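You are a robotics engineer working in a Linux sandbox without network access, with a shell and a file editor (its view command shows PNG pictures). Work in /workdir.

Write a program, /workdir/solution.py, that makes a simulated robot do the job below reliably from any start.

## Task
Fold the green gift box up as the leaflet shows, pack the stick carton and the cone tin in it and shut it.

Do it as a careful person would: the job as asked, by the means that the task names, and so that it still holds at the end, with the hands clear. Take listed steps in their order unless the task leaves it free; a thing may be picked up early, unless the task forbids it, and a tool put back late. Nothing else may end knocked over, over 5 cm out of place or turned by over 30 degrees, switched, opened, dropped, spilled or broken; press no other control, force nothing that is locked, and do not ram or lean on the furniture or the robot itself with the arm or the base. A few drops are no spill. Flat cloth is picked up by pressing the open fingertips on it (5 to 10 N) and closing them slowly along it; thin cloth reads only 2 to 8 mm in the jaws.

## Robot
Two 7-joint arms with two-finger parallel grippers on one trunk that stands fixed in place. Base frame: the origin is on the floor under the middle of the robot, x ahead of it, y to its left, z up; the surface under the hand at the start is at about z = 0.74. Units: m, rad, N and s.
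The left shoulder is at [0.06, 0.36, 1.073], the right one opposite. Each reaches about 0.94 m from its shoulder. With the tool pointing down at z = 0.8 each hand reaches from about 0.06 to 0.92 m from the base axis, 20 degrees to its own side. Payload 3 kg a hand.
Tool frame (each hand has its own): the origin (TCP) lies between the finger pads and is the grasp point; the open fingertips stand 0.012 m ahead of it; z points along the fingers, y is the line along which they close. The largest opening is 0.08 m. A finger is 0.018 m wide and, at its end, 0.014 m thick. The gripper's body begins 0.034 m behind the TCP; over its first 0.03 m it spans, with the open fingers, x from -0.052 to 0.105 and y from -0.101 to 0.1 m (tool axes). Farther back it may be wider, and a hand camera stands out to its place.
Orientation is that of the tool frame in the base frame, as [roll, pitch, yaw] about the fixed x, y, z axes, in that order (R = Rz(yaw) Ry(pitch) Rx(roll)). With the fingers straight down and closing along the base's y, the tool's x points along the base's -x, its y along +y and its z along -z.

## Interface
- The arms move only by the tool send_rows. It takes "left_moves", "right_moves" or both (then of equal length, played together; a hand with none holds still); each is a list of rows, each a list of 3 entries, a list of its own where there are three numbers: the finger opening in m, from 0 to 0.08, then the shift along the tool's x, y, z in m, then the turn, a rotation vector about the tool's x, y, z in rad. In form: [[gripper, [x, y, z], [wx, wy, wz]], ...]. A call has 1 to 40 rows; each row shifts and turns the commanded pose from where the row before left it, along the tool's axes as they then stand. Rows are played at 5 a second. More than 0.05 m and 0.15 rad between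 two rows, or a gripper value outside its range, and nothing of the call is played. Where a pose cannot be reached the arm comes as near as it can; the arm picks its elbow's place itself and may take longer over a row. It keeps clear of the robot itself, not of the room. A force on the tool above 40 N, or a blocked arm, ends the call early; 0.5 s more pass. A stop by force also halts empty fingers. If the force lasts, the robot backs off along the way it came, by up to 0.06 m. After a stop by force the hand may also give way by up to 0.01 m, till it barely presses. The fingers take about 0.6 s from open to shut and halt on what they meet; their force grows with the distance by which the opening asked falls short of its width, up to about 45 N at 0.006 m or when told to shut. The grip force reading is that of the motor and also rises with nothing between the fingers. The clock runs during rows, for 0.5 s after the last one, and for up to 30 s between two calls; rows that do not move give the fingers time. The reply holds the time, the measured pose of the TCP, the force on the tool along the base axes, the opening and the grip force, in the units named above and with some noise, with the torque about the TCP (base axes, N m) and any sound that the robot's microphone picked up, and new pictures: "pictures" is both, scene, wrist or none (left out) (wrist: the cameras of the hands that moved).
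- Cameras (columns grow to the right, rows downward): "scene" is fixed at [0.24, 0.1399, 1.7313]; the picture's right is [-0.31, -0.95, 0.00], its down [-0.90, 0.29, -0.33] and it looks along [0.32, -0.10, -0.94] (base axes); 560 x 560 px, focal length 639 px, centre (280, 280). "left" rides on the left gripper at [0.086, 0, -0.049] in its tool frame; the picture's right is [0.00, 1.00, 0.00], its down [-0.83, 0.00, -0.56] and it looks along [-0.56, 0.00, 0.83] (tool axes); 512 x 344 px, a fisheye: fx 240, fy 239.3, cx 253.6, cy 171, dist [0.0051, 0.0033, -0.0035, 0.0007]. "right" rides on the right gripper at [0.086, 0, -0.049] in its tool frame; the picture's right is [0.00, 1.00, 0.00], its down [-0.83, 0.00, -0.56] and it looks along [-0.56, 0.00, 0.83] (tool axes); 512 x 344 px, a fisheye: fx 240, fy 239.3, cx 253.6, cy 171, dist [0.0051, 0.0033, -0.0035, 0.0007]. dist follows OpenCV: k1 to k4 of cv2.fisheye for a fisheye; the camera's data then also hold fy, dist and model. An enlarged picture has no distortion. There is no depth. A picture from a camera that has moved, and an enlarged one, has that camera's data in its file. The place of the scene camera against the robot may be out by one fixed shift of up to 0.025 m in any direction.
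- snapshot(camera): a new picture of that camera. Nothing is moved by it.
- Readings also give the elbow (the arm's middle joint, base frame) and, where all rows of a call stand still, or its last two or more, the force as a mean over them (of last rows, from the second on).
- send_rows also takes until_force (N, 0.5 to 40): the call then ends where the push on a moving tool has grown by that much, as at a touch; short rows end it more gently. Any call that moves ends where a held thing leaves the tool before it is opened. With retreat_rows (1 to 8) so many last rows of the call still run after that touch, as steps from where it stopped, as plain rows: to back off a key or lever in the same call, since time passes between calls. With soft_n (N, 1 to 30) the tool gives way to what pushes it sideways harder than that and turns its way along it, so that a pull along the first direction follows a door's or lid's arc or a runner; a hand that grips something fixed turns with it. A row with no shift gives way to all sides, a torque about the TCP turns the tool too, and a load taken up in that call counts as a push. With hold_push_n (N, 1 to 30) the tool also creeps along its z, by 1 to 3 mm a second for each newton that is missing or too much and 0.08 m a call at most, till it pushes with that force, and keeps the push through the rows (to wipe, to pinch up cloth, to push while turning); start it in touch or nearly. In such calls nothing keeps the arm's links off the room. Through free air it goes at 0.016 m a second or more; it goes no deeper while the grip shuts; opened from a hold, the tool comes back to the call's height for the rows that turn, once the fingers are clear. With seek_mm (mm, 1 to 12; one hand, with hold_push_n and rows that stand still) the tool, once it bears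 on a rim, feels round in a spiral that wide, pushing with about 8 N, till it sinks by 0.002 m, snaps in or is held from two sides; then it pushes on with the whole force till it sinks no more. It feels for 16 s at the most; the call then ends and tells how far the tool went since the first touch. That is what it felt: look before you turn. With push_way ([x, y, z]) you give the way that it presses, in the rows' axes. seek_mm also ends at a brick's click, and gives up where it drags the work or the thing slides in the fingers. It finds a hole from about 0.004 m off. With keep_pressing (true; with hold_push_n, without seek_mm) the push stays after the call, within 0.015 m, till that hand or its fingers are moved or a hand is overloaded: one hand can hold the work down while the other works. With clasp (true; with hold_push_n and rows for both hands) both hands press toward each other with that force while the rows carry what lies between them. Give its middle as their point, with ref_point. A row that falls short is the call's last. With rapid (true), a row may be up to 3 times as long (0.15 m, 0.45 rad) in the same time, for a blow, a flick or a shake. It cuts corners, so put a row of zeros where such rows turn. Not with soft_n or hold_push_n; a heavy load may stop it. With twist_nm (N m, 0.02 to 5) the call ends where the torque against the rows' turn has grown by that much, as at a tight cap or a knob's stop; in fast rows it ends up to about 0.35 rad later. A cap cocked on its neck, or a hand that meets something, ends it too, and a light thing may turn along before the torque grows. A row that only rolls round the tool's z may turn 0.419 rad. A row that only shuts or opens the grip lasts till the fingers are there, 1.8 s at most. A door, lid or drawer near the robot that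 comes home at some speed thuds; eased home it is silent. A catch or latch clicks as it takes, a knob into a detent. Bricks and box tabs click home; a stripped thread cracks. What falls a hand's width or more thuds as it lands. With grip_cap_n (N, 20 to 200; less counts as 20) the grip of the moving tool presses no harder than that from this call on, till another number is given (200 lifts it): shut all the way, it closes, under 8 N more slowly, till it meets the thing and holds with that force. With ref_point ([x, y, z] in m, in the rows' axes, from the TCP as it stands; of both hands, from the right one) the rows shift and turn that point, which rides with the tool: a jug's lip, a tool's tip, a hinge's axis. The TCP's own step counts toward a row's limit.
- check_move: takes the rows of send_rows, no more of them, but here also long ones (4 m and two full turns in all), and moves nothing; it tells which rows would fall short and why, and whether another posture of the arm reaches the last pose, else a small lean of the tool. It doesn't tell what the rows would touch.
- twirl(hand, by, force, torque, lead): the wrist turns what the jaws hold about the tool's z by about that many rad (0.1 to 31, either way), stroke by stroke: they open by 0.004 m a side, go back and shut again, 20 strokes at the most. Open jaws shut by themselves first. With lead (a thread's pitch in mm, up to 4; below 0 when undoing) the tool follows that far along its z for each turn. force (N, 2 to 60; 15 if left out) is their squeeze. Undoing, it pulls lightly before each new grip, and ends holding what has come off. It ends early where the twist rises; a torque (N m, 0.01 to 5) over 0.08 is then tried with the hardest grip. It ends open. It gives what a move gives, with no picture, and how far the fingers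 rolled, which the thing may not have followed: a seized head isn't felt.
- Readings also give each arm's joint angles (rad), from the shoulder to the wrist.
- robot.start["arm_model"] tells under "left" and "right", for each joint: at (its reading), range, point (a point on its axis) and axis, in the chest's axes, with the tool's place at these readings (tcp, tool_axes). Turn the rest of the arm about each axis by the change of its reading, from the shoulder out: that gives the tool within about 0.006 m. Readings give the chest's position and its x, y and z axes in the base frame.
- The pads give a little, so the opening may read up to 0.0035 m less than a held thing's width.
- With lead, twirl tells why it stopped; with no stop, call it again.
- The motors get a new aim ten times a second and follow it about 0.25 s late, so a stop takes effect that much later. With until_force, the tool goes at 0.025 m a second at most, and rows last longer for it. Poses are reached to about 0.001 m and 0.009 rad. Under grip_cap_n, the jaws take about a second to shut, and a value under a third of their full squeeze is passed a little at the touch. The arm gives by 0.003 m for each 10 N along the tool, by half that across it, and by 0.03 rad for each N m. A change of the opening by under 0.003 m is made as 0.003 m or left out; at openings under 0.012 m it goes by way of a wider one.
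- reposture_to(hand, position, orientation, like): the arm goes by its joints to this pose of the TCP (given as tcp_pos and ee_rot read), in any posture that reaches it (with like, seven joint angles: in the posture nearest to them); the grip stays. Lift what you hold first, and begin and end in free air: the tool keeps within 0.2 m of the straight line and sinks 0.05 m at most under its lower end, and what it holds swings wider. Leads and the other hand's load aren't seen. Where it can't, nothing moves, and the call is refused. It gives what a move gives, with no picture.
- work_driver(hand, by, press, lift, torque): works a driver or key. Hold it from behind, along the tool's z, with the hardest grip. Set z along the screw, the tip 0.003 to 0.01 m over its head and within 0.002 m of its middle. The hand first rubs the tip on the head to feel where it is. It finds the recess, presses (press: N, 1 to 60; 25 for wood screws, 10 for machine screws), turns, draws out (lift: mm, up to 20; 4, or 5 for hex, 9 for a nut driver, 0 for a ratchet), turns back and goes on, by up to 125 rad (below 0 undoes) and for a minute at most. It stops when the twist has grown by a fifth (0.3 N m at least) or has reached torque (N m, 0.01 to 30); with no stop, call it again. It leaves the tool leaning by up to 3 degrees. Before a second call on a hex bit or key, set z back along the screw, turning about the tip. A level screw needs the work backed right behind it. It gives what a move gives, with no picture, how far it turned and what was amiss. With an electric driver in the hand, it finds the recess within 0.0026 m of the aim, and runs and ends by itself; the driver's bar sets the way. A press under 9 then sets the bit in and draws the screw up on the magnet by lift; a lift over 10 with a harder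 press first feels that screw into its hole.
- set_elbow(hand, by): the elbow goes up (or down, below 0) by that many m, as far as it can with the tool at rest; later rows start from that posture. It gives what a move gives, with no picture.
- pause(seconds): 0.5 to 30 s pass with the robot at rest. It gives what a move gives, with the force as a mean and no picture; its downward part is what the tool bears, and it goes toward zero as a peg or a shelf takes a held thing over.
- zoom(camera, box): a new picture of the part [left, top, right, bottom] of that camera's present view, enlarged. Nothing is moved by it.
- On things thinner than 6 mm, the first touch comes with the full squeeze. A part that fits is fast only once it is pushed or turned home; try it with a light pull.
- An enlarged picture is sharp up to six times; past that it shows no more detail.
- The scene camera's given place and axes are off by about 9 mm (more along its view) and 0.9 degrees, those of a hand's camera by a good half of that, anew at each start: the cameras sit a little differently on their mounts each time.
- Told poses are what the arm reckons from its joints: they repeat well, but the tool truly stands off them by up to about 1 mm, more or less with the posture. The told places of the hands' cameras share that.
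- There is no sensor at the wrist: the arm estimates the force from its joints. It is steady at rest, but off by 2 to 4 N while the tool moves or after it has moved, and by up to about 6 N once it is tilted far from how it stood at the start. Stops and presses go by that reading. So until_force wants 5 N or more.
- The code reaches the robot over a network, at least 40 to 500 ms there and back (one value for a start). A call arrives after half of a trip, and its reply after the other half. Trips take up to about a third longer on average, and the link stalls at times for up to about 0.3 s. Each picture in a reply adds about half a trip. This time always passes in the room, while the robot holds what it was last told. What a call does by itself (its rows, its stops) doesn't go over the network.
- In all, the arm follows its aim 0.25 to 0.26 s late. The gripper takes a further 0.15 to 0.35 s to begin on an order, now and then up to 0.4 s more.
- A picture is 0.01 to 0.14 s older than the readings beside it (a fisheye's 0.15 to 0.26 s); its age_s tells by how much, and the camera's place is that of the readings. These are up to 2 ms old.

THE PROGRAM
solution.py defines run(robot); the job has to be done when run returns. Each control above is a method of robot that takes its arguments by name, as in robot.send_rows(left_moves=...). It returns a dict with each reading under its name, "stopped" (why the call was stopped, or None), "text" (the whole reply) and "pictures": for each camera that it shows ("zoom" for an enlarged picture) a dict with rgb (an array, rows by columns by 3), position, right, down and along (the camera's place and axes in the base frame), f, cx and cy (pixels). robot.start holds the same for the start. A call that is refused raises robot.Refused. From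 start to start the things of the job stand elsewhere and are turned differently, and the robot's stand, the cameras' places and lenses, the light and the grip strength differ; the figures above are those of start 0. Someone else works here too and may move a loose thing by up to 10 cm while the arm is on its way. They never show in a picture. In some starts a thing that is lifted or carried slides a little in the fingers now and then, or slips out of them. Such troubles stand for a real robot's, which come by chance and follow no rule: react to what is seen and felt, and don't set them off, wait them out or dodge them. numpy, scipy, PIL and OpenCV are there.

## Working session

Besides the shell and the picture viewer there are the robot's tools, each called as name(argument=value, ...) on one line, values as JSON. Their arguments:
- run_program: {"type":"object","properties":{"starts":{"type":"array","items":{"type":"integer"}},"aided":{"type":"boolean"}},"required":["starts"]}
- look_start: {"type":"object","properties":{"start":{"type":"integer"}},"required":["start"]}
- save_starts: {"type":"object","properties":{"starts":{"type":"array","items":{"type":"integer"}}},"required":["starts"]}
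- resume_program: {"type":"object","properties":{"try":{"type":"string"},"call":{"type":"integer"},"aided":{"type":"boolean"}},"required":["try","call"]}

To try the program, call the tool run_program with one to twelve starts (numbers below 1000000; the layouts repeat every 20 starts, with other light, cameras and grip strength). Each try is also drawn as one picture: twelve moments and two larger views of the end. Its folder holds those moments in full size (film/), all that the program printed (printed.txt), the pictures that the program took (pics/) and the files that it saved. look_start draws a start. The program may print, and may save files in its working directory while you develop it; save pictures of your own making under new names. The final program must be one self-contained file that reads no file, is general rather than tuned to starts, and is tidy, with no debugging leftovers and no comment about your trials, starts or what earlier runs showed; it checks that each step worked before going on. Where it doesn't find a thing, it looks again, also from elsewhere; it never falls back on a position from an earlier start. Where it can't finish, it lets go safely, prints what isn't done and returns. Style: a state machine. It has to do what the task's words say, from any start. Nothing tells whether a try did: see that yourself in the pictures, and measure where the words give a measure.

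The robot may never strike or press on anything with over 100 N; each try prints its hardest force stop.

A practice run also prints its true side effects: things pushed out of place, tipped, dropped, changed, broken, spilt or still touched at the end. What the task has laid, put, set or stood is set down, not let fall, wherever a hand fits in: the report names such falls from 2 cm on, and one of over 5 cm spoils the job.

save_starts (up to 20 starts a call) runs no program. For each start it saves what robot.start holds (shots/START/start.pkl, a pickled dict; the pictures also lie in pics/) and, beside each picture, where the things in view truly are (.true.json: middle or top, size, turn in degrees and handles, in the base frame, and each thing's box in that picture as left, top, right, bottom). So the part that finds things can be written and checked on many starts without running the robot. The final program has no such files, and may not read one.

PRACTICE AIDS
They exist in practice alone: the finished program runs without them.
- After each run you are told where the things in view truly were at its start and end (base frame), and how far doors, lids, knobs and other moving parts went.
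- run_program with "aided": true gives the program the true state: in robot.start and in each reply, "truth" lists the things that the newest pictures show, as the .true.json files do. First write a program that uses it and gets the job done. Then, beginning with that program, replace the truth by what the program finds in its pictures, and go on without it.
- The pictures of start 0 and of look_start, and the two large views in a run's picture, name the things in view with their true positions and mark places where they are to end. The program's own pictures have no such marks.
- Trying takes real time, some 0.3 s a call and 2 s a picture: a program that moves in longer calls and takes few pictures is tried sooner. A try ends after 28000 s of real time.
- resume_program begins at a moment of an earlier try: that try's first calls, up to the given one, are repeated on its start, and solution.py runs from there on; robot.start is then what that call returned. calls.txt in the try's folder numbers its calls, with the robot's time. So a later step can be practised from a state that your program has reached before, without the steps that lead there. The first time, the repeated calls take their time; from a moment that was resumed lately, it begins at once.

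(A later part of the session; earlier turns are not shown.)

View /workdir/tmp/sheet.png

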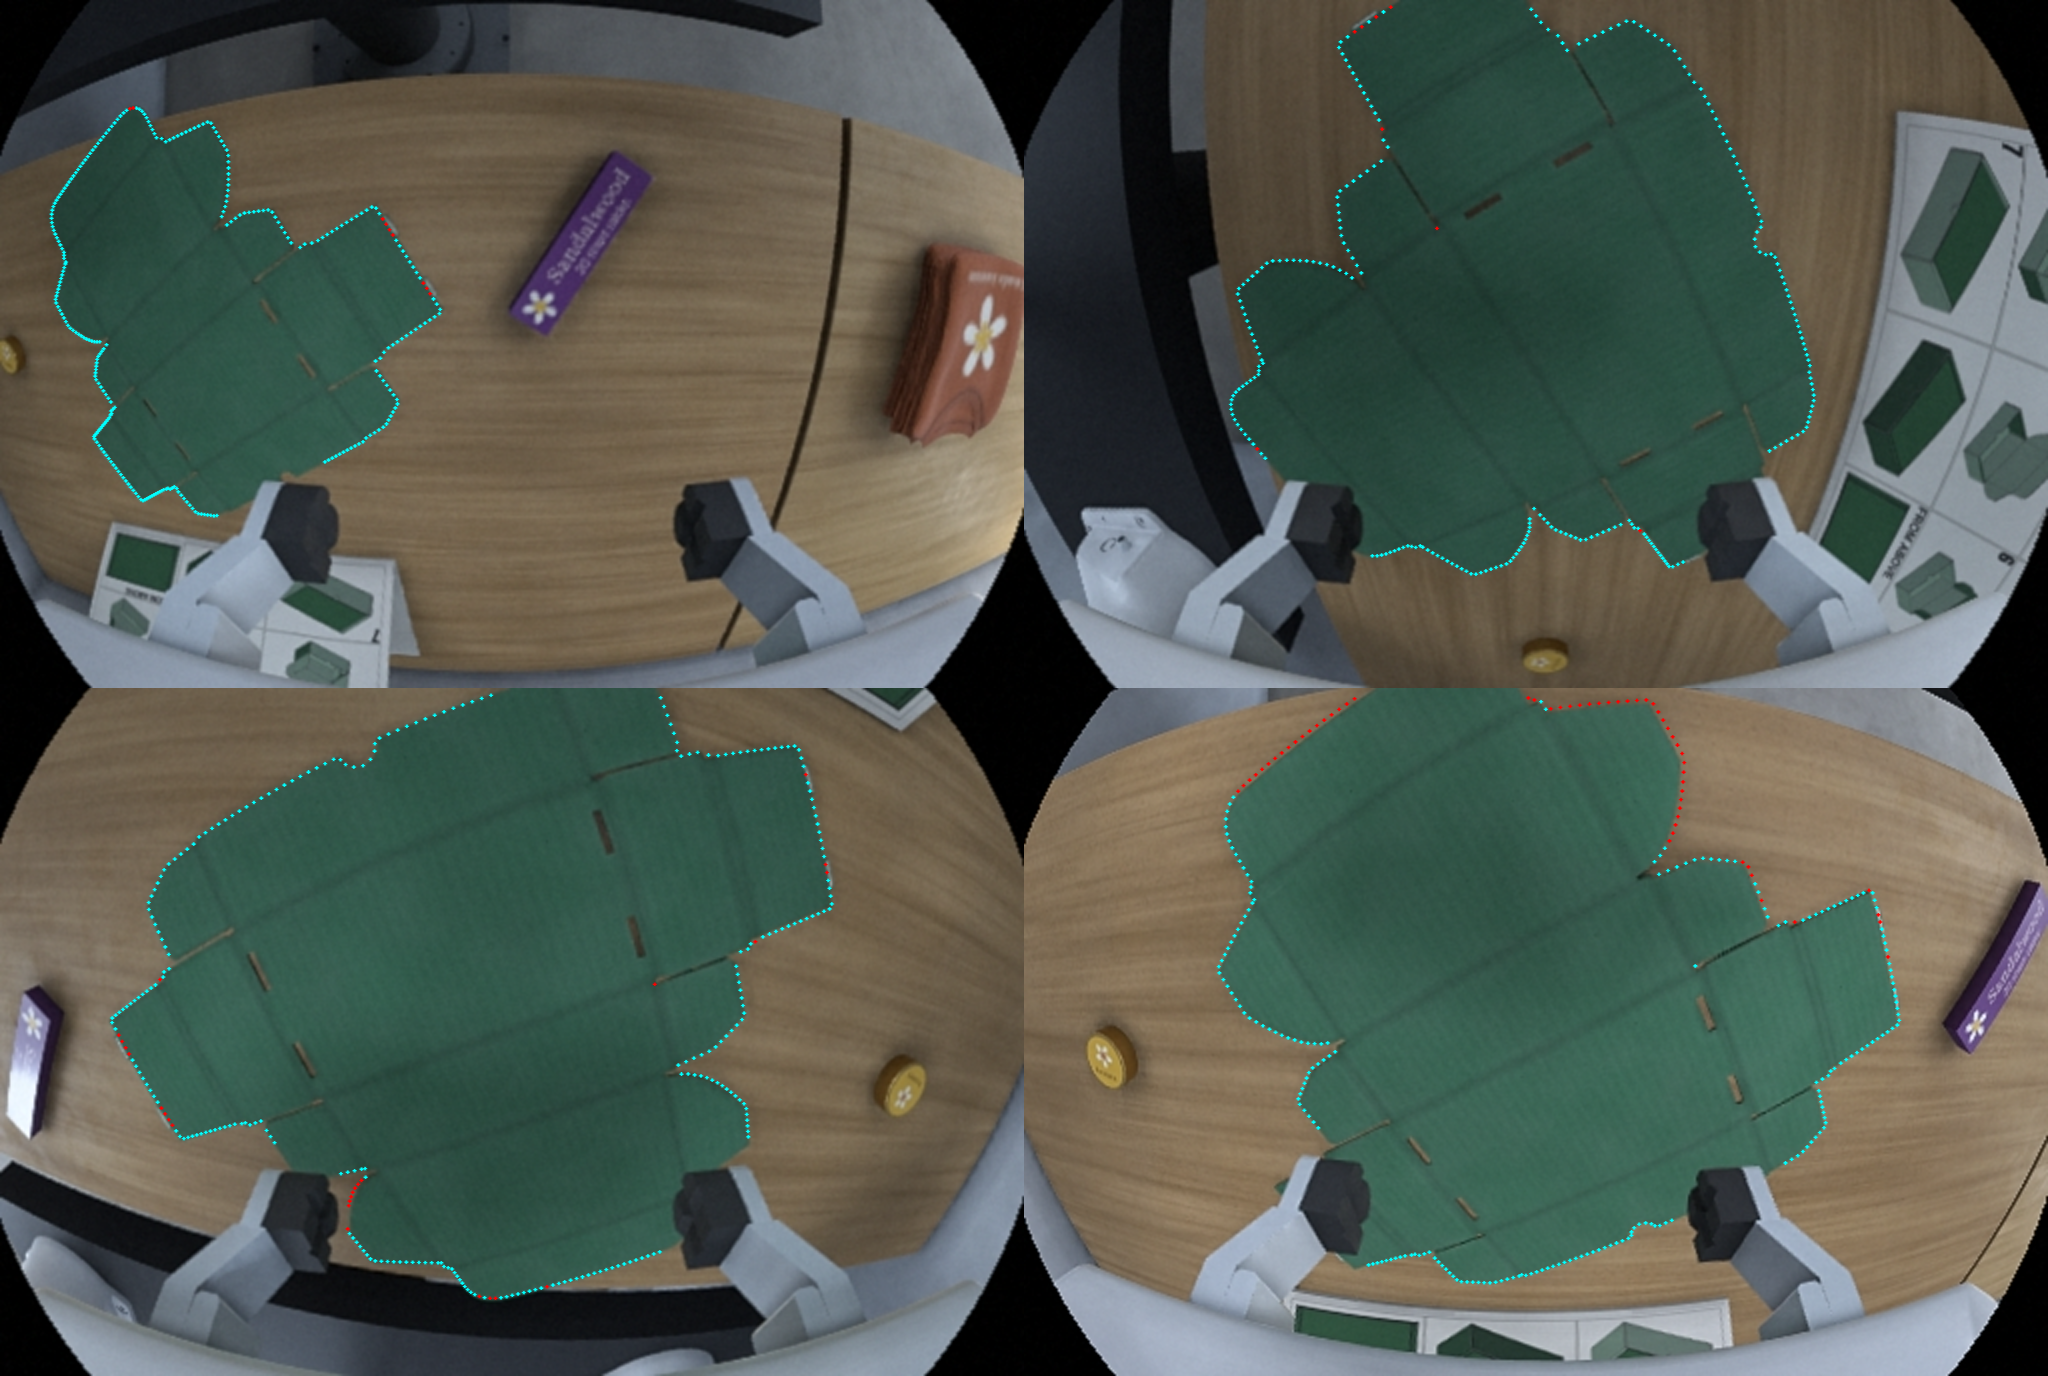

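```bash
cd /workdir; ls src dev runs | head -150; cat src/p1_geom.py
```

```text
dev:
c1.py
c10.py
c2.py
c3.py
c4.py
c5.py
c6.py
c7.py
c8.py
c9.py
clr.py
e1.py
e10.py
e11.py
e12.py
e13.py
e14.py
e15.py
e16.py
e17.py
e18.py
e19.py
e2.py
e20.py
e21.py
e22.py
e23.py
e24.py
e25.py
e26.py
e27.py
e28.py
e29.py
e3.py
e30.py
e31.py
e32.py
e33.py
e34.py
e35.py
e36.py
e37.py
e38.py
e4.py
e5.py
e6.py
e7.py
e8.py
e9.py
kin.py
lib.py
lib2.py
mk.sh
model.py
rect.py
res.sh
s10.py
s2.py
s3.py
s4.py
s5.py
s6.py
s7.py
s8.py
s9.py
sheet.py
st.py
top.py
top2.py
v1.py
vt.py

runs:
002_start2
003_start4
004_start4
005_start4
006_start4
007_start4
008_start4
009_start4
010_start4
011_start4
012_start4
013_start2
014_start3
015_start3
016_start3
017_start3
018_start3
019_start3
020_start4
021_start4
022_start3
023_start3
024_start3
025_start3
026_start3
027_start3
028_start3
029_start3
030_start3
031_start3
032_start3
033_start3
034_start3
035_start3
036_start3
037_start3
038_start3
039_start3
040_start3
041_start3
042_start3
043_start10
044_start3
045_start3
046_start3
047_start3
048_start3
049_start3
050_start3
051_start3
052_start3
053_start3
054_start3
055_start3
056_start3
057_start3
058_start3
059_start3
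060_start3
061_start3
062_start3
063_start3
064_start3
065_start3
066_start3
067_start3
068_start3
069_start3
070_start3
071_start3
072_start3
073_start3
074_start3
075_start3
076_start3
077_start3
"""Folds the green gift box, packs the stick carton and the cone tin in it and shuts it.

Lengths are in mm and angles in degrees. World axes are the robot's, with z counted from
the table top. Box axes: the origin is under the middle of the base, X points to the box's
right, Y to the lid. Hands are named by their side s: -1 is the left one, +1 the right one.
"""
import re
from collections import namedtuple

import cv2
import numpy as np
from scipy.optimize import least_squares
from scipy.spatial.transform import Rotation

TABLE = np.array([0.0, 0.0, 740.0])
LEFT, RIGHT = -1, 1
NAME = {LEFT: "left", RIGHT: "right"}
ramp = np.interp


class Trouble(Exception):
    """A step did not go as it should."""


# ---------------------------------------------------------------- geometry

def vec(*values):
    return np.array(values, float)


def cs(angle):
    return np.array([np.cos(np.radians(angle)), np.sin(np.radians(angle))])


def wrap(angle, period=360.0):
    return (angle + period / 2) % period - period / 2


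def turn(x=0.0, y=0.0, z=0.0):
    """The rotation by a rotation vector."""
    return cv2.Rodrigues(np.radians(vec(x, y, z)))[0]


def unit(v):
    return v / np.linalg.norm(v, axis=-1, keepdims=True)


def along_outline(corners, step):
    """Evenly spaced points round a polygon, and the direction of the outline at each."""
    points, ways = [], []
    for a, b in zip(corners, np.roll(corners, -1, axis=0)):
        n = max(1, round(np.linalg.norm(b - a) / step))
        points += [a + (b - a) * (i + 0.5) / n for i in range(n)]
        ways += [unit(b - a)] * n
    return np.array(points), np.array(ways)


class Pose(namedtuple("Pose", "p R gap")):
    """A tool's place, axes and opening; a gap of None keeps the opening."""

    def moved(self, shift):
        return self._replace(p=self.p + shift)

    def raised(self, height):
        return self.moved(vec(0, 0, height))

    def drawn_back(self, length):
        return self.moved(-length * self.R[:, 2])

    def opened(self, gap):
        return self._replace(gap=gap)


def attitude(camera=-90.0, fwd=0.0, side=0.0):
    """Fingers down with the camera at an azimuth, then leaning towards -Y and towards +X."""
    return turn(x=fwd) @ turn(y=side) @ turn(z=camera) @ np.diag([1.0, -1.0, -1.0])


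class Frame:
    """Axes that lie on the table."""

    def __init__(self, x=0.0, y=0.0, yaw=0.0):
        self.o, self.yaw, self.R = vec(x, y, 0), yaw, turn(z=yaw)

    def world(self, *point):
        return self.o + self.R @ vec(*point)

    def local(self, point):
        return (point - self.o) @ self.R

    def tool(self, tips, axes, gap=None):
        """The pose that has the middle of the fingertips at a point."""
        return Pose(self.world(*(vec(*tips) - 12 * axes[:, 2])), self.R @ axes, gap)

    def hand(self, point, camera=-90.0, fwd=0.0, side=0.0, gap=None, touch=(0, 0)):
        """The same for the spot of the fingertips that lies `touch` off their middle."""
        tips = vec(*point) - turn(x=fwd) @ turn(y=side) @ vec(*touch, 0)
        return self.tool(tips, attitude(camera, fwd, side), gap)


WORLD = Frame()
FACING = Frame(yaw=-90)


# ---------------------------------------------------------------- the card

Panel = namedtuple("Panel", "parent hinge outward corners")
CARD = 3.0
SLOT = (-240, -120)


def _mirror(corners, sx, sy=1):
    return [(sx * x, sy * y) for x, y in corners]


def _symmetric(corners, sx, sy):
    return corners + _mirror(corners, sx, sy)[::-1]


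def _panels():
    ear = [(105, 59.5), (153.5, 59.5), (157, 63), (157, 99.5), (132, 113.3), (105, 115)]
    wing = [(97, 120), (110.8, 122.4), (123, 129.7), (133, 140), (141.3, 151.7), (149.8, 165.5),
            (149, 201.5), (97, 220)]
    tuck = [(92.4, 227.5), (92.4, 257.6), (90.6, 266.8), (85.4, 274.6), (77.6, 279.8), (68.4, 281.6)]
    front = [(105, -56.5), (105, -116.7), (10.5, -116.7), (7.4, -109.3), (2, -106.4)]
    panels = {
        "base": Panel(None, (0, 0), (0, 0), _symmetric([(108.2, -56.5), (108.2, 56.5)], -1, 1)),
        "front": Panel("base", (0, -56.5), (0, -1), _symmetric(front, -1, 1)),
        "back": Panel("base", (0, 56.5), (0, 1), _symmetric([(105, 56.5), (105, 117.7)], -1, 1)),
        "lid": Panel("back", (0, 117.7), (0, 1), _symmetric([(97, 117.7), (97, 227.5)], -1, 1)),
        "tuck": Panel("lid", (0, 227.5), (0, 1), _symmetric(tuck, -1, 1)),
    }
    for s, side in NAME.items():
        for name, parent, x, corners in (
                ("front ear", "front", 105, _mirror(ear, 1, -1)),
                ("back ear", "back", 105, ear),
                ("wing", "lid", 97, wing),
                ("outer", "base", 108.2, _symmetric([(108.2, 57.8), (169.4, 57.8)], 1, -1)),
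                ("top", f"{side} outer", 169.4, _symmetric([(169.4, 55), (176.1, 55)], 1, -1)),
                ("inner", f"{side} top", 176.1, _symmetric([(176.1, 53.8), (234.5, 50.7)], 1, -1))):
            panels[f"{side} {name}"] = Panel(parent, (s * x, 0), (s, 0), _mirror(corners, s))
    for name, panel in panels.items():
        corners = np.array(panel.corners, np.float32)
        if cv2.contourArea(corners, oriented=True) < 0:
            corners = corners[::-1]
        panels[name] = panel._replace(corners=corners.astype(float))
    return panels


PANELS = _panels()


def _panel_map():
    """Which panel lies at each square millimetre of the flat card."""
    image = np.full((410, 480), -1, np.int32)
    for i, panel in enumerate(PANELS.values()):
        cv2.fillPoly(image, [np.round(16 * (panel.corners - SLOT)).astype(np.int32)], i, shift=4)
    return image


PANEL_MAP = _panel_map()


def panel_at(xy):
    ij = np.round(np.nan_to_num(xy - SLOT, nan=-1)).clip(0, (479, 409)).astype(int)
    return PANEL_MAP[ij[:, 1], ij[:, 0]]


def _samples():
    """Points on the panels' outlines and on their faces, each with its panel's number."""
    edges = []
    for i, panel in enumerate(PANELS.values()):
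        xy, way = along_outline(panel.corners, 5.0)
        out = np.c_[way[:, 1], -way[:, 0]]
        neighbour = panel_at(xy + 1.5 * out)
        kin = [j for j, (name, other) in enumerate(PANELS.items())
               if name == panel.parent or other.parent == list(PANELS)[i]]
        edges.append(np.c_[np.full(len(xy), i), xy, out, ~np.isin(neighbour, kin)])
    edges = np.vstack(edges)
    grid = np.mgrid[-228:229:19, -108:280:19].reshape(2, -1).T.astype(float)
    grid = grid[panel_at(grid) >= 0]
    return edges[:, 0].astype(int), edges[:, 1:3], edges[:, 3:5], edges[:, 5] > 0, panel_at(grid), grid


EDGE_PANEL, EDGE_XY, EDGE_OUT, EDGE_CUT, FACE_PANEL, FACE_XY = _samples()


def arrange(state):
    """Rotations and shifts that take each panel of the flat card to its place in the world.

    A state holds the box's x, y and yaw, and the angle of each panel that is folded.
    """
    placed = {}
    for name, panel in PANELS.items():
        if panel.parent is None:
            placed[name] = turn(z=state["yaw"]), vec(state["x"], state["y"], 0)
            continue
        R, t = placed[panel.parent]
        angle, hinge = state.get(name, 0.0), vec(*panel.hinge, CARD / 2)
        fold = turn(angle * panel.outward[1], -angle * panel.outward[0])
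        placed[name] = R @ fold, R @ (hinge - fold @ hinge) + t
    return np.array([R for R, _ in placed.values()]), np.array([t for _, t in placed.values()])


def place(arranged, panels, points):
    return np.einsum("nij,nj->ni", arranged[0][panels], points) + arranged[1][panels]
```

```bash
cd /workdir; cat src/p2_vision.py; cat dev/vt.py; cat dev/v1.py
```

```text
# ---------------------------------------------------------------- seeing

def hand_blocks(gap):
    """Blocks that cover a hand, as low and high corners in its tool axes."""
    h = gap / 2
    blocks = [((-23, -104, -160), (23, 104, -31)), ((-55, -55, -290), (55, 55, -43))]
    for y0, y1, z0, z1 in ((h - 2, h + 17, -10, 14), (h, h + 28, -34, -6)):
        blocks += [((-13, y0, z0), (13, y1, z1)), ((-13, -y1, z0), (13, -y0, z1))]
    return np.array(blocks, float)


class View:
    """One picture, with its camera and the hands as they stood."""

    def __init__(self, picture, side, hands):
        self.side, self.hands = side, hands
        self.rgb = picture["rgb"].astype(np.float32)
        self.origin = 1000 * np.asarray(picture["position"], float) - TABLE
        axes = np.column_stack([picture[k] for k in ("right", "down", "along")])
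        self.axes = Rotation.from_matrix(axes).as_matrix()
        self.focal = vec(picture["f"], picture.get("fy", picture["f"]))
        self.centre = vec(picture["cx"], picture["cy"])
        self.dist = picture["dist"] if picture.get("model") == "fisheye" else None
        r, g, b = cv2.split(cv2.GaussianBlur(self.rgb, (0, 0), 0.7))
        self.lit = np.maximum(np.maximum(r, g), b) > 14
        self.greenness = (g - np.maximum(r, b)) / (g + 12)
        self.green = g - 0.75 * r - 0.25 * b

    def camera(self, state):
        """The camera's place and axes, with the error of its mount taken out."""
        error = vec(*(state.get((self.side, i), 0.0) for i in range(6)))
        return self.origin + self.axes @ error[:3], self.axes @ turn(*error[3:])

    def _bend(self, theta):
        if self.dist is None:
            return np.tan(np.minimum(theta, 1.5))
        return theta * (1 + sum(k * theta ** (2 * i + 2) for i, k in enumerate(self.dist)))

    def project(self, state, points):
        origin, axes = self.camera(state)
        q = (points - origin) @ axes
        off_axis = np.hypot(q[..., 0], q[..., 1]) + 1e-9
        scale = self._bend(np.arctan2(off_axis, q[..., 2])) / off_axis
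        return self.centre + self.focal * q[..., :2] * scale[..., None]

    def rays(self, state, pixels):
        m = (pixels - self.centre) / self.focal
        radius = np.hypot(m[:, 0], m[:, 1]) + 1e-9
        table = np.linspace(0, 1.5, 600)
        theta = ramp(radius, self._bend(table), table)
        return np.c_[m * (np.sin(theta) / radius)[:, None], np.cos(theta)] @ self.camera(state)[1].T

    def inside(self, pixels, margin=3):
        ok = ((pixels >= margin) & (pixels <= vec(*self.rgb.shape[1::-1]) - 1 - margin)).all(axis=-1)
        if self.dist is not None:
            ok &= np.linalg.norm((pixels - self.centre) / self.focal, axis=-1) < 1.04
        return ok

    def hidden(self, state, points):
        """Which points lie behind a hand."""
        origin, hidden = self.camera(state)[0], np.zeros(len(points), bool)
        for hand in self.hands.values():
            start, way = (origin - hand.p) @ hand.R, (points - origin) @ hand.R + 1e-9
            for block in hand_blocks(hand.gap):
                t = (block[:, None, :] - start) / way
                enter, leave = t.min(axis=0).max(axis=1), t.max(axis=0).min(axis=1)
                hidden |= (enter < leave) & (enter < 1) & (leave > 0)
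        return hidden

    def sample(self, image, pixels):
        flat = pixels.reshape(-1, pixels.shape[-2], 2).astype(np.float32)
        return cv2.remap(image, flat, None, cv2.INTER_LINEAR).reshape(pixels.shape[:-1])

    def evidence(self, state):
        """An image with +1 for green card, -1 for anything else and 0 where nothing is known."""
        h, w = self.lit.shape
        pixels = np.mgrid[0:w:4, 0:h:4].T.reshape(-1, 2) + 1.5
        far = self.camera(state)[0] + 900 * self.rays(state, pixels)
        known = (self.inside(pixels, 0) & ~self.hidden(state, far)).reshape(-(-h // 4), -1)
        known = cv2.resize(known.astype(np.float32), (w, h), interpolation=cv2.INTER_NEAREST)
        return np.where(self.greenness > GREEN, 1, -1).astype(np.float32) * known * self.lit


GREEN = 0.10


def card_distance(arranged, origin, rays):
    """How far each ray runs before it meets a face of the card."""
    nearest = np.full(len(rays), np.inf)
    for i, (R, t) in enumerate(zip(*arranged)):
        start, way = (origin - t) @ R, rays @ R
        reach = ((CARD if start[2] > CARD / 2 else 0) - start[2]) / (way[:, 2] + 1e-12)
        hit = (reach > 0) & (panel_at(start[:2] + reach[:, None] * way[:, :2]) == i)
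        nearest = np.where(hit, np.minimum(nearest, reach), nearest)
    return nearest


Matches = namedtuple("Matches", "panels points pixels normals weights found")


def match_edges(view, state, reach):
    """Pairs the card's edges that should show in a view with the nearest end of the green."""
    arranged, origin = arrange(state), view.camera(state)[0]
    upper = np.einsum("ni,ni->n", origin - arranged[1], arranged[0][:, :, 2]) > CARD / 2
    height = np.where(upper[EDGE_PANEL], CARD, 0.0)
    points, outward = np.c_[EDGE_XY, height], np.c_[EDGE_OUT, 0 * height]

    def pixels_of(shift):
        return view.project(state, place(arranged, EDGE_PANEL, points + shift))

    world, pixels = place(arranged, EDGE_PANEL, points), pixels_of(0)
    way = pixels_of(np.cross(outward, (0, 0, 1))) - pixels
    normals = unit(np.c_[way[:, 1], -way[:, 0]] + 1e-9)
    spread = np.sum((pixels - pixels_of(-10 * outward)) * normals, axis=1)
    normals *= np.sign(spread)[:, None]
    cut_face = np.sum((pixels_of(np.outer(CARD - 2 * height, (0, 0, 1))) - pixels) * normals, axis=1)
    distance = np.linalg.norm(world - origin, axis=1)
    usable = view.inside(pixels) & (abs(spread) > 2.0) & ~view.hidden(state, world)
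    usable &= card_distance(arranged, origin, unit(world - origin)) > distance - 5
    free = np.ones(len(pixels), bool)
    for offset in (1.5, 4.0):
        free &= np.isinf(card_distance(arranged, origin, view.rays(state, pixels + offset * normals)))
    usable &= free | (EDGE_CUT & (cut_face > 1.8))
    pixels, normals = pixels[usable], normals[usable]
    if not len(pixels):
        return Matches(EDGE_PANEL[usable], points[usable], pixels, normals, np.zeros(0), np.zeros(0, bool))

    offsets = np.arange(-reach - 2, reach + 2.1, 0.5)
    line = pixels[:, None, :] + offsets[None, :, None] * normals[:, None, :]
    green, greenness = view.sample(view.green, line), view.sample(view.greenness, line)
    drop = green[:, 2:-6] - green[:, 6:-2]
    ends = (greenness[:, :-8] > GREEN) & (np.minimum(greenness[:, 6:-2], greenness[:, 8:]) < GREEN)
    ends &= view.inside(line[:, 8:], 1) & (drop > 1.5)
    ends[:, 1:-1] &= (drop[:, 1:-1] >= drop[:, :-2]) & (drop[:, 1:-1] >= drop[:, 2:])
    ends[:, [0, -1]] = False
    best = np.argmax(ends * drop / (1 + (2 * offsets[4:-4] / reach) ** 2), axis=1).clip(1, drop.shape[1] - 2)
    before, peak, after = (drop[np.arange(len(best)), best + k] for k in (-1, 0, 1))
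    offset = offsets[4:-4][best] + (0.25 * (before - after) / (before - 2 * peak + after - 1e-6)).clip(-0.5, 0.5)
    blur = np.where(EDGE_CUT, 0.4, 1.2)[usable] * view.focal[0] / distance[usable]
    return Matches(EDGE_PANEL[usable], points[usable], pixels + offset[:, None] * normals, normals,
                   1 / np.hypot(0.5, blur), ends.any(axis=1))


def misfit(view, state, arranged, matches):
    seen = view.project(state, place(arranged, matches.panels, matches.points))
    return np.sum((seen - matches.pixels) * matches.normals, axis=1) * matches.weights


def fit_card(views, state, doubt, reaches=(12, 7, 4, 3, 2.5)):
    """Adjusts the entries of the state named in `doubt`, which gives how far each may be off."""
    keys, spread = list(doubt), vec(*doubt.values())
    prior = vec(*(state.get(k, 0.0) for k in keys))
    x = prior.copy()

    def state_of(values):
        return {**state, **dict(zip(keys, values))}

    for reach in reaches:
        matches = [match_edges(view, state_of(x), reach) for view in views]
        matches = [Matches(*(column[m.found] for column in m)) for m in matches]

        def errors(values):
            trial = state_of(values)
            arranged = arrange(trial)
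            return np.concatenate([misfit(v, trial, arranged, m) for v, m in zip(views, matches)])

        for _ in range(2):
            error = errors(x)
            slope = np.array([errors(x + step) - error for step in 0.01 * np.eye(len(x))]).T / 0.01
            weight = 0.15 / (1 + (error / (0.4 * reach)) ** 2) ** 2
            normal = slope.T @ (weight[:, None] * slope) + np.diag(spread ** -2)
            x = x - np.linalg.solve(normal, slope.T @ (weight * error) + (x - prior) / spread ** 2)
    return state_of(x)


def support(views, state, names=None):
    """How many edge points of these panels are seen where the state has them, and of how many."""
    numbers = [i for i, name in enumerate(PANELS) if names is None or name in names]
    arranged, hits, count = arrange(state), 0, 0
    for view in views:
        matches = match_edges(view, state, 3)
        mine = np.isin(matches.panels, numbers)
        hits += np.sum(mine & matches.found & (abs(misfit(view, state, arranged, matches)) < 2.2))
        count += np.sum(mine)
    return hits, count


def agreement(views, state, names=None):
    hits, count = support(views, state, names)
    return hits / max(count, 12)


def search_card(views, state, span, yaw_span):
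    """The place within reach of the state's at which the card covers the most green."""
    shape = place(arrange({**state, "x": 0, "y": 0, "yaw": 0}), FACE_PANEL, np.c_[FACE_XY, 0 * FACE_PANEL + 1.5])
    evidence = [cv2.blur(view.evidence(state), (5, 5)) for view in views]
    step, yaw_step = span / 14, min(7.5, yaw_span / 3)
    for count, yaw_count in ((14, round(yaw_span / yaw_step)), (4, 3), (4, 3)):
        spots = step * np.mgrid[-count:count + 1, -count:count + 1, 0:1].reshape(3, -1).T
        spots += (state["x"], state["y"], 0)
        yaws = state["yaw"] + yaw_step * np.arange(-yaw_count, yaw_count + 1)
        scores = [sum(view.sample(image, view.project(state, spots[:, None] + shape @ turn(z=yaw).T)).sum(axis=1)
                      for view, image in zip(views, evidence)) for yaw in yaws]
        i, j = np.unravel_index(np.argmax(scores), np.shape(scores))
        state = {**state, "x": spots[j, 0], "y": spots[j, 1], "yaw": wrap(yaws[i])}
        step, yaw_step = step / 3, yaw_step / 2.5
    return state


def scan_fold(views, state, name, angles):
    """The angle at which a panel's edges are borne out best."""
    carried = [name]
    for other, panel in PANELS.items():
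        if panel.parent in carried:
            carried.append(other)

    def score(angle):
        hits, count = support(views, {**state, name: angle}, carried)
        return hits - 0.4 * count

    return {**state, name: float(max(angles, key=score))}


import json,glob,sys,os,time,builtins
from PIL import Image
for f in ('p1_geom.py','p2_vision.py','p2b_things.py'):
    if os.path.exists('/workdir/src/'+f): exec(open('/workdir/src/'+f).read())
np.set_printoptions(precision=2,suppress=True,linewidth=170)
def load(f,gap=80):
    d=json.load(open(f.replace('.png','.json'))); d['rgb']=np.array(Image.open(f).convert('RGB'))
    side={'left':-1,'right':1}.get(f.split('_')[-1][:-4],0); hands={}
    if side:
        A=np.column_stack([d[k] for k in ('right','down','along')]); C=np.array([[0,1,0],[-.8262,0,-.5633],[-.5633,0,.8262]]).T
        R=A@C.T; hands={side:Pose(1000*np.array(d['position'])-TABLE-R@vec(86,0,-49),R,gap)}
    return View(d,side,hands)
def overlay(v,st,k=2):
    im=cv2.resize(v.rgb.astype(np.uint8),None,fx=k,fy=k,interpolation=cv2.INTER_CUBIC); m=match_edges(v,st,3); A=arrange(st)
    px=v.project(st,place(A,m.panels,m.points)); e=misfit(v,st,A,m)
    for p,f,r in zip(px,m.found,e): cv2.circle(im,tuple(np.round(((p+.5)*k-.5)*16).astype(int)),20,(0,255,255) if f and abs(r)<2.2 else (255,0,0),-1,cv2.LINE_AA,4)
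    return im
def sheet(ims,cols=2,name='/workdir/tmp/sheet.png'):
    h=max(i.shape[0] for i in ims); w=max(i.shape[1] for i in ims); W=np.zeros((h*-(-len(ims)//cols),w*cols,3),np.uint8)
    for k,i in enumerate(ims): W[h*(k//cols):h*(k//cols)+i.shape[0],w*(k%cols):w*(k%cols)+i.shape[1]]=i
    Image.fromarray(W).save(name)
MOUNT={(s,i):(5. if i<3 else .6) for s in NAME for i in range(6)}
def cal(st): return ' '.join(str(vec(*(st.get((s,i),0) for i in range(6)))) for s in NAME)
exec(open('/workdir/dev/vt.py').read())
for run in ('079_start2','079_start7','079_start16'):
    fs=sorted(f for f in glob.glob(f'/workdir/runs/{run}/pics/*t.png') if '/000' not in f); vs=[load(f) for f in fs]
    print(run,open(f'/workdir/runs/{run}/log.txt').readline().strip()); t=time.time()
    st=search_card(vs[:2],{'x':520,'y':0,'yaw':0},350,180); print(' coarse',st,time.time()-t)
    st=fit_card(vs[:2],st,{'x':30,'y':30,'yaw':10}); print(' two',vec(st['x'],st['y'],st['yaw']),agreement(vs[:2],st))
    for sel in (vs[:8],[vs[i] for i in (0,1,2,3,5,6)],[vs[i] for i in (0,1,3,4,6,7)]):
        s2=fit_card(sel,st,{'x':30,'y':30,'yaw':10,**MOUNT},(14,10,7,4,3,2.5)); print(' all',vec(s2['x'],s2['y'],s2['yaw']),cal(s2),np.array([agreement([v],s2) for v in vs[:8]]),round(time.time()-t,1))
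        print('    single',*[vec(*(q[k]-s2[k] for k in ('x','y','yaw'))) for q in (fit_card([v],s2,{'x':30,'y':30,'yaw':10}) for v in vs[:8])])
sheet([overlay(vs[i],s2) for i in (0,2,3,7)])
```

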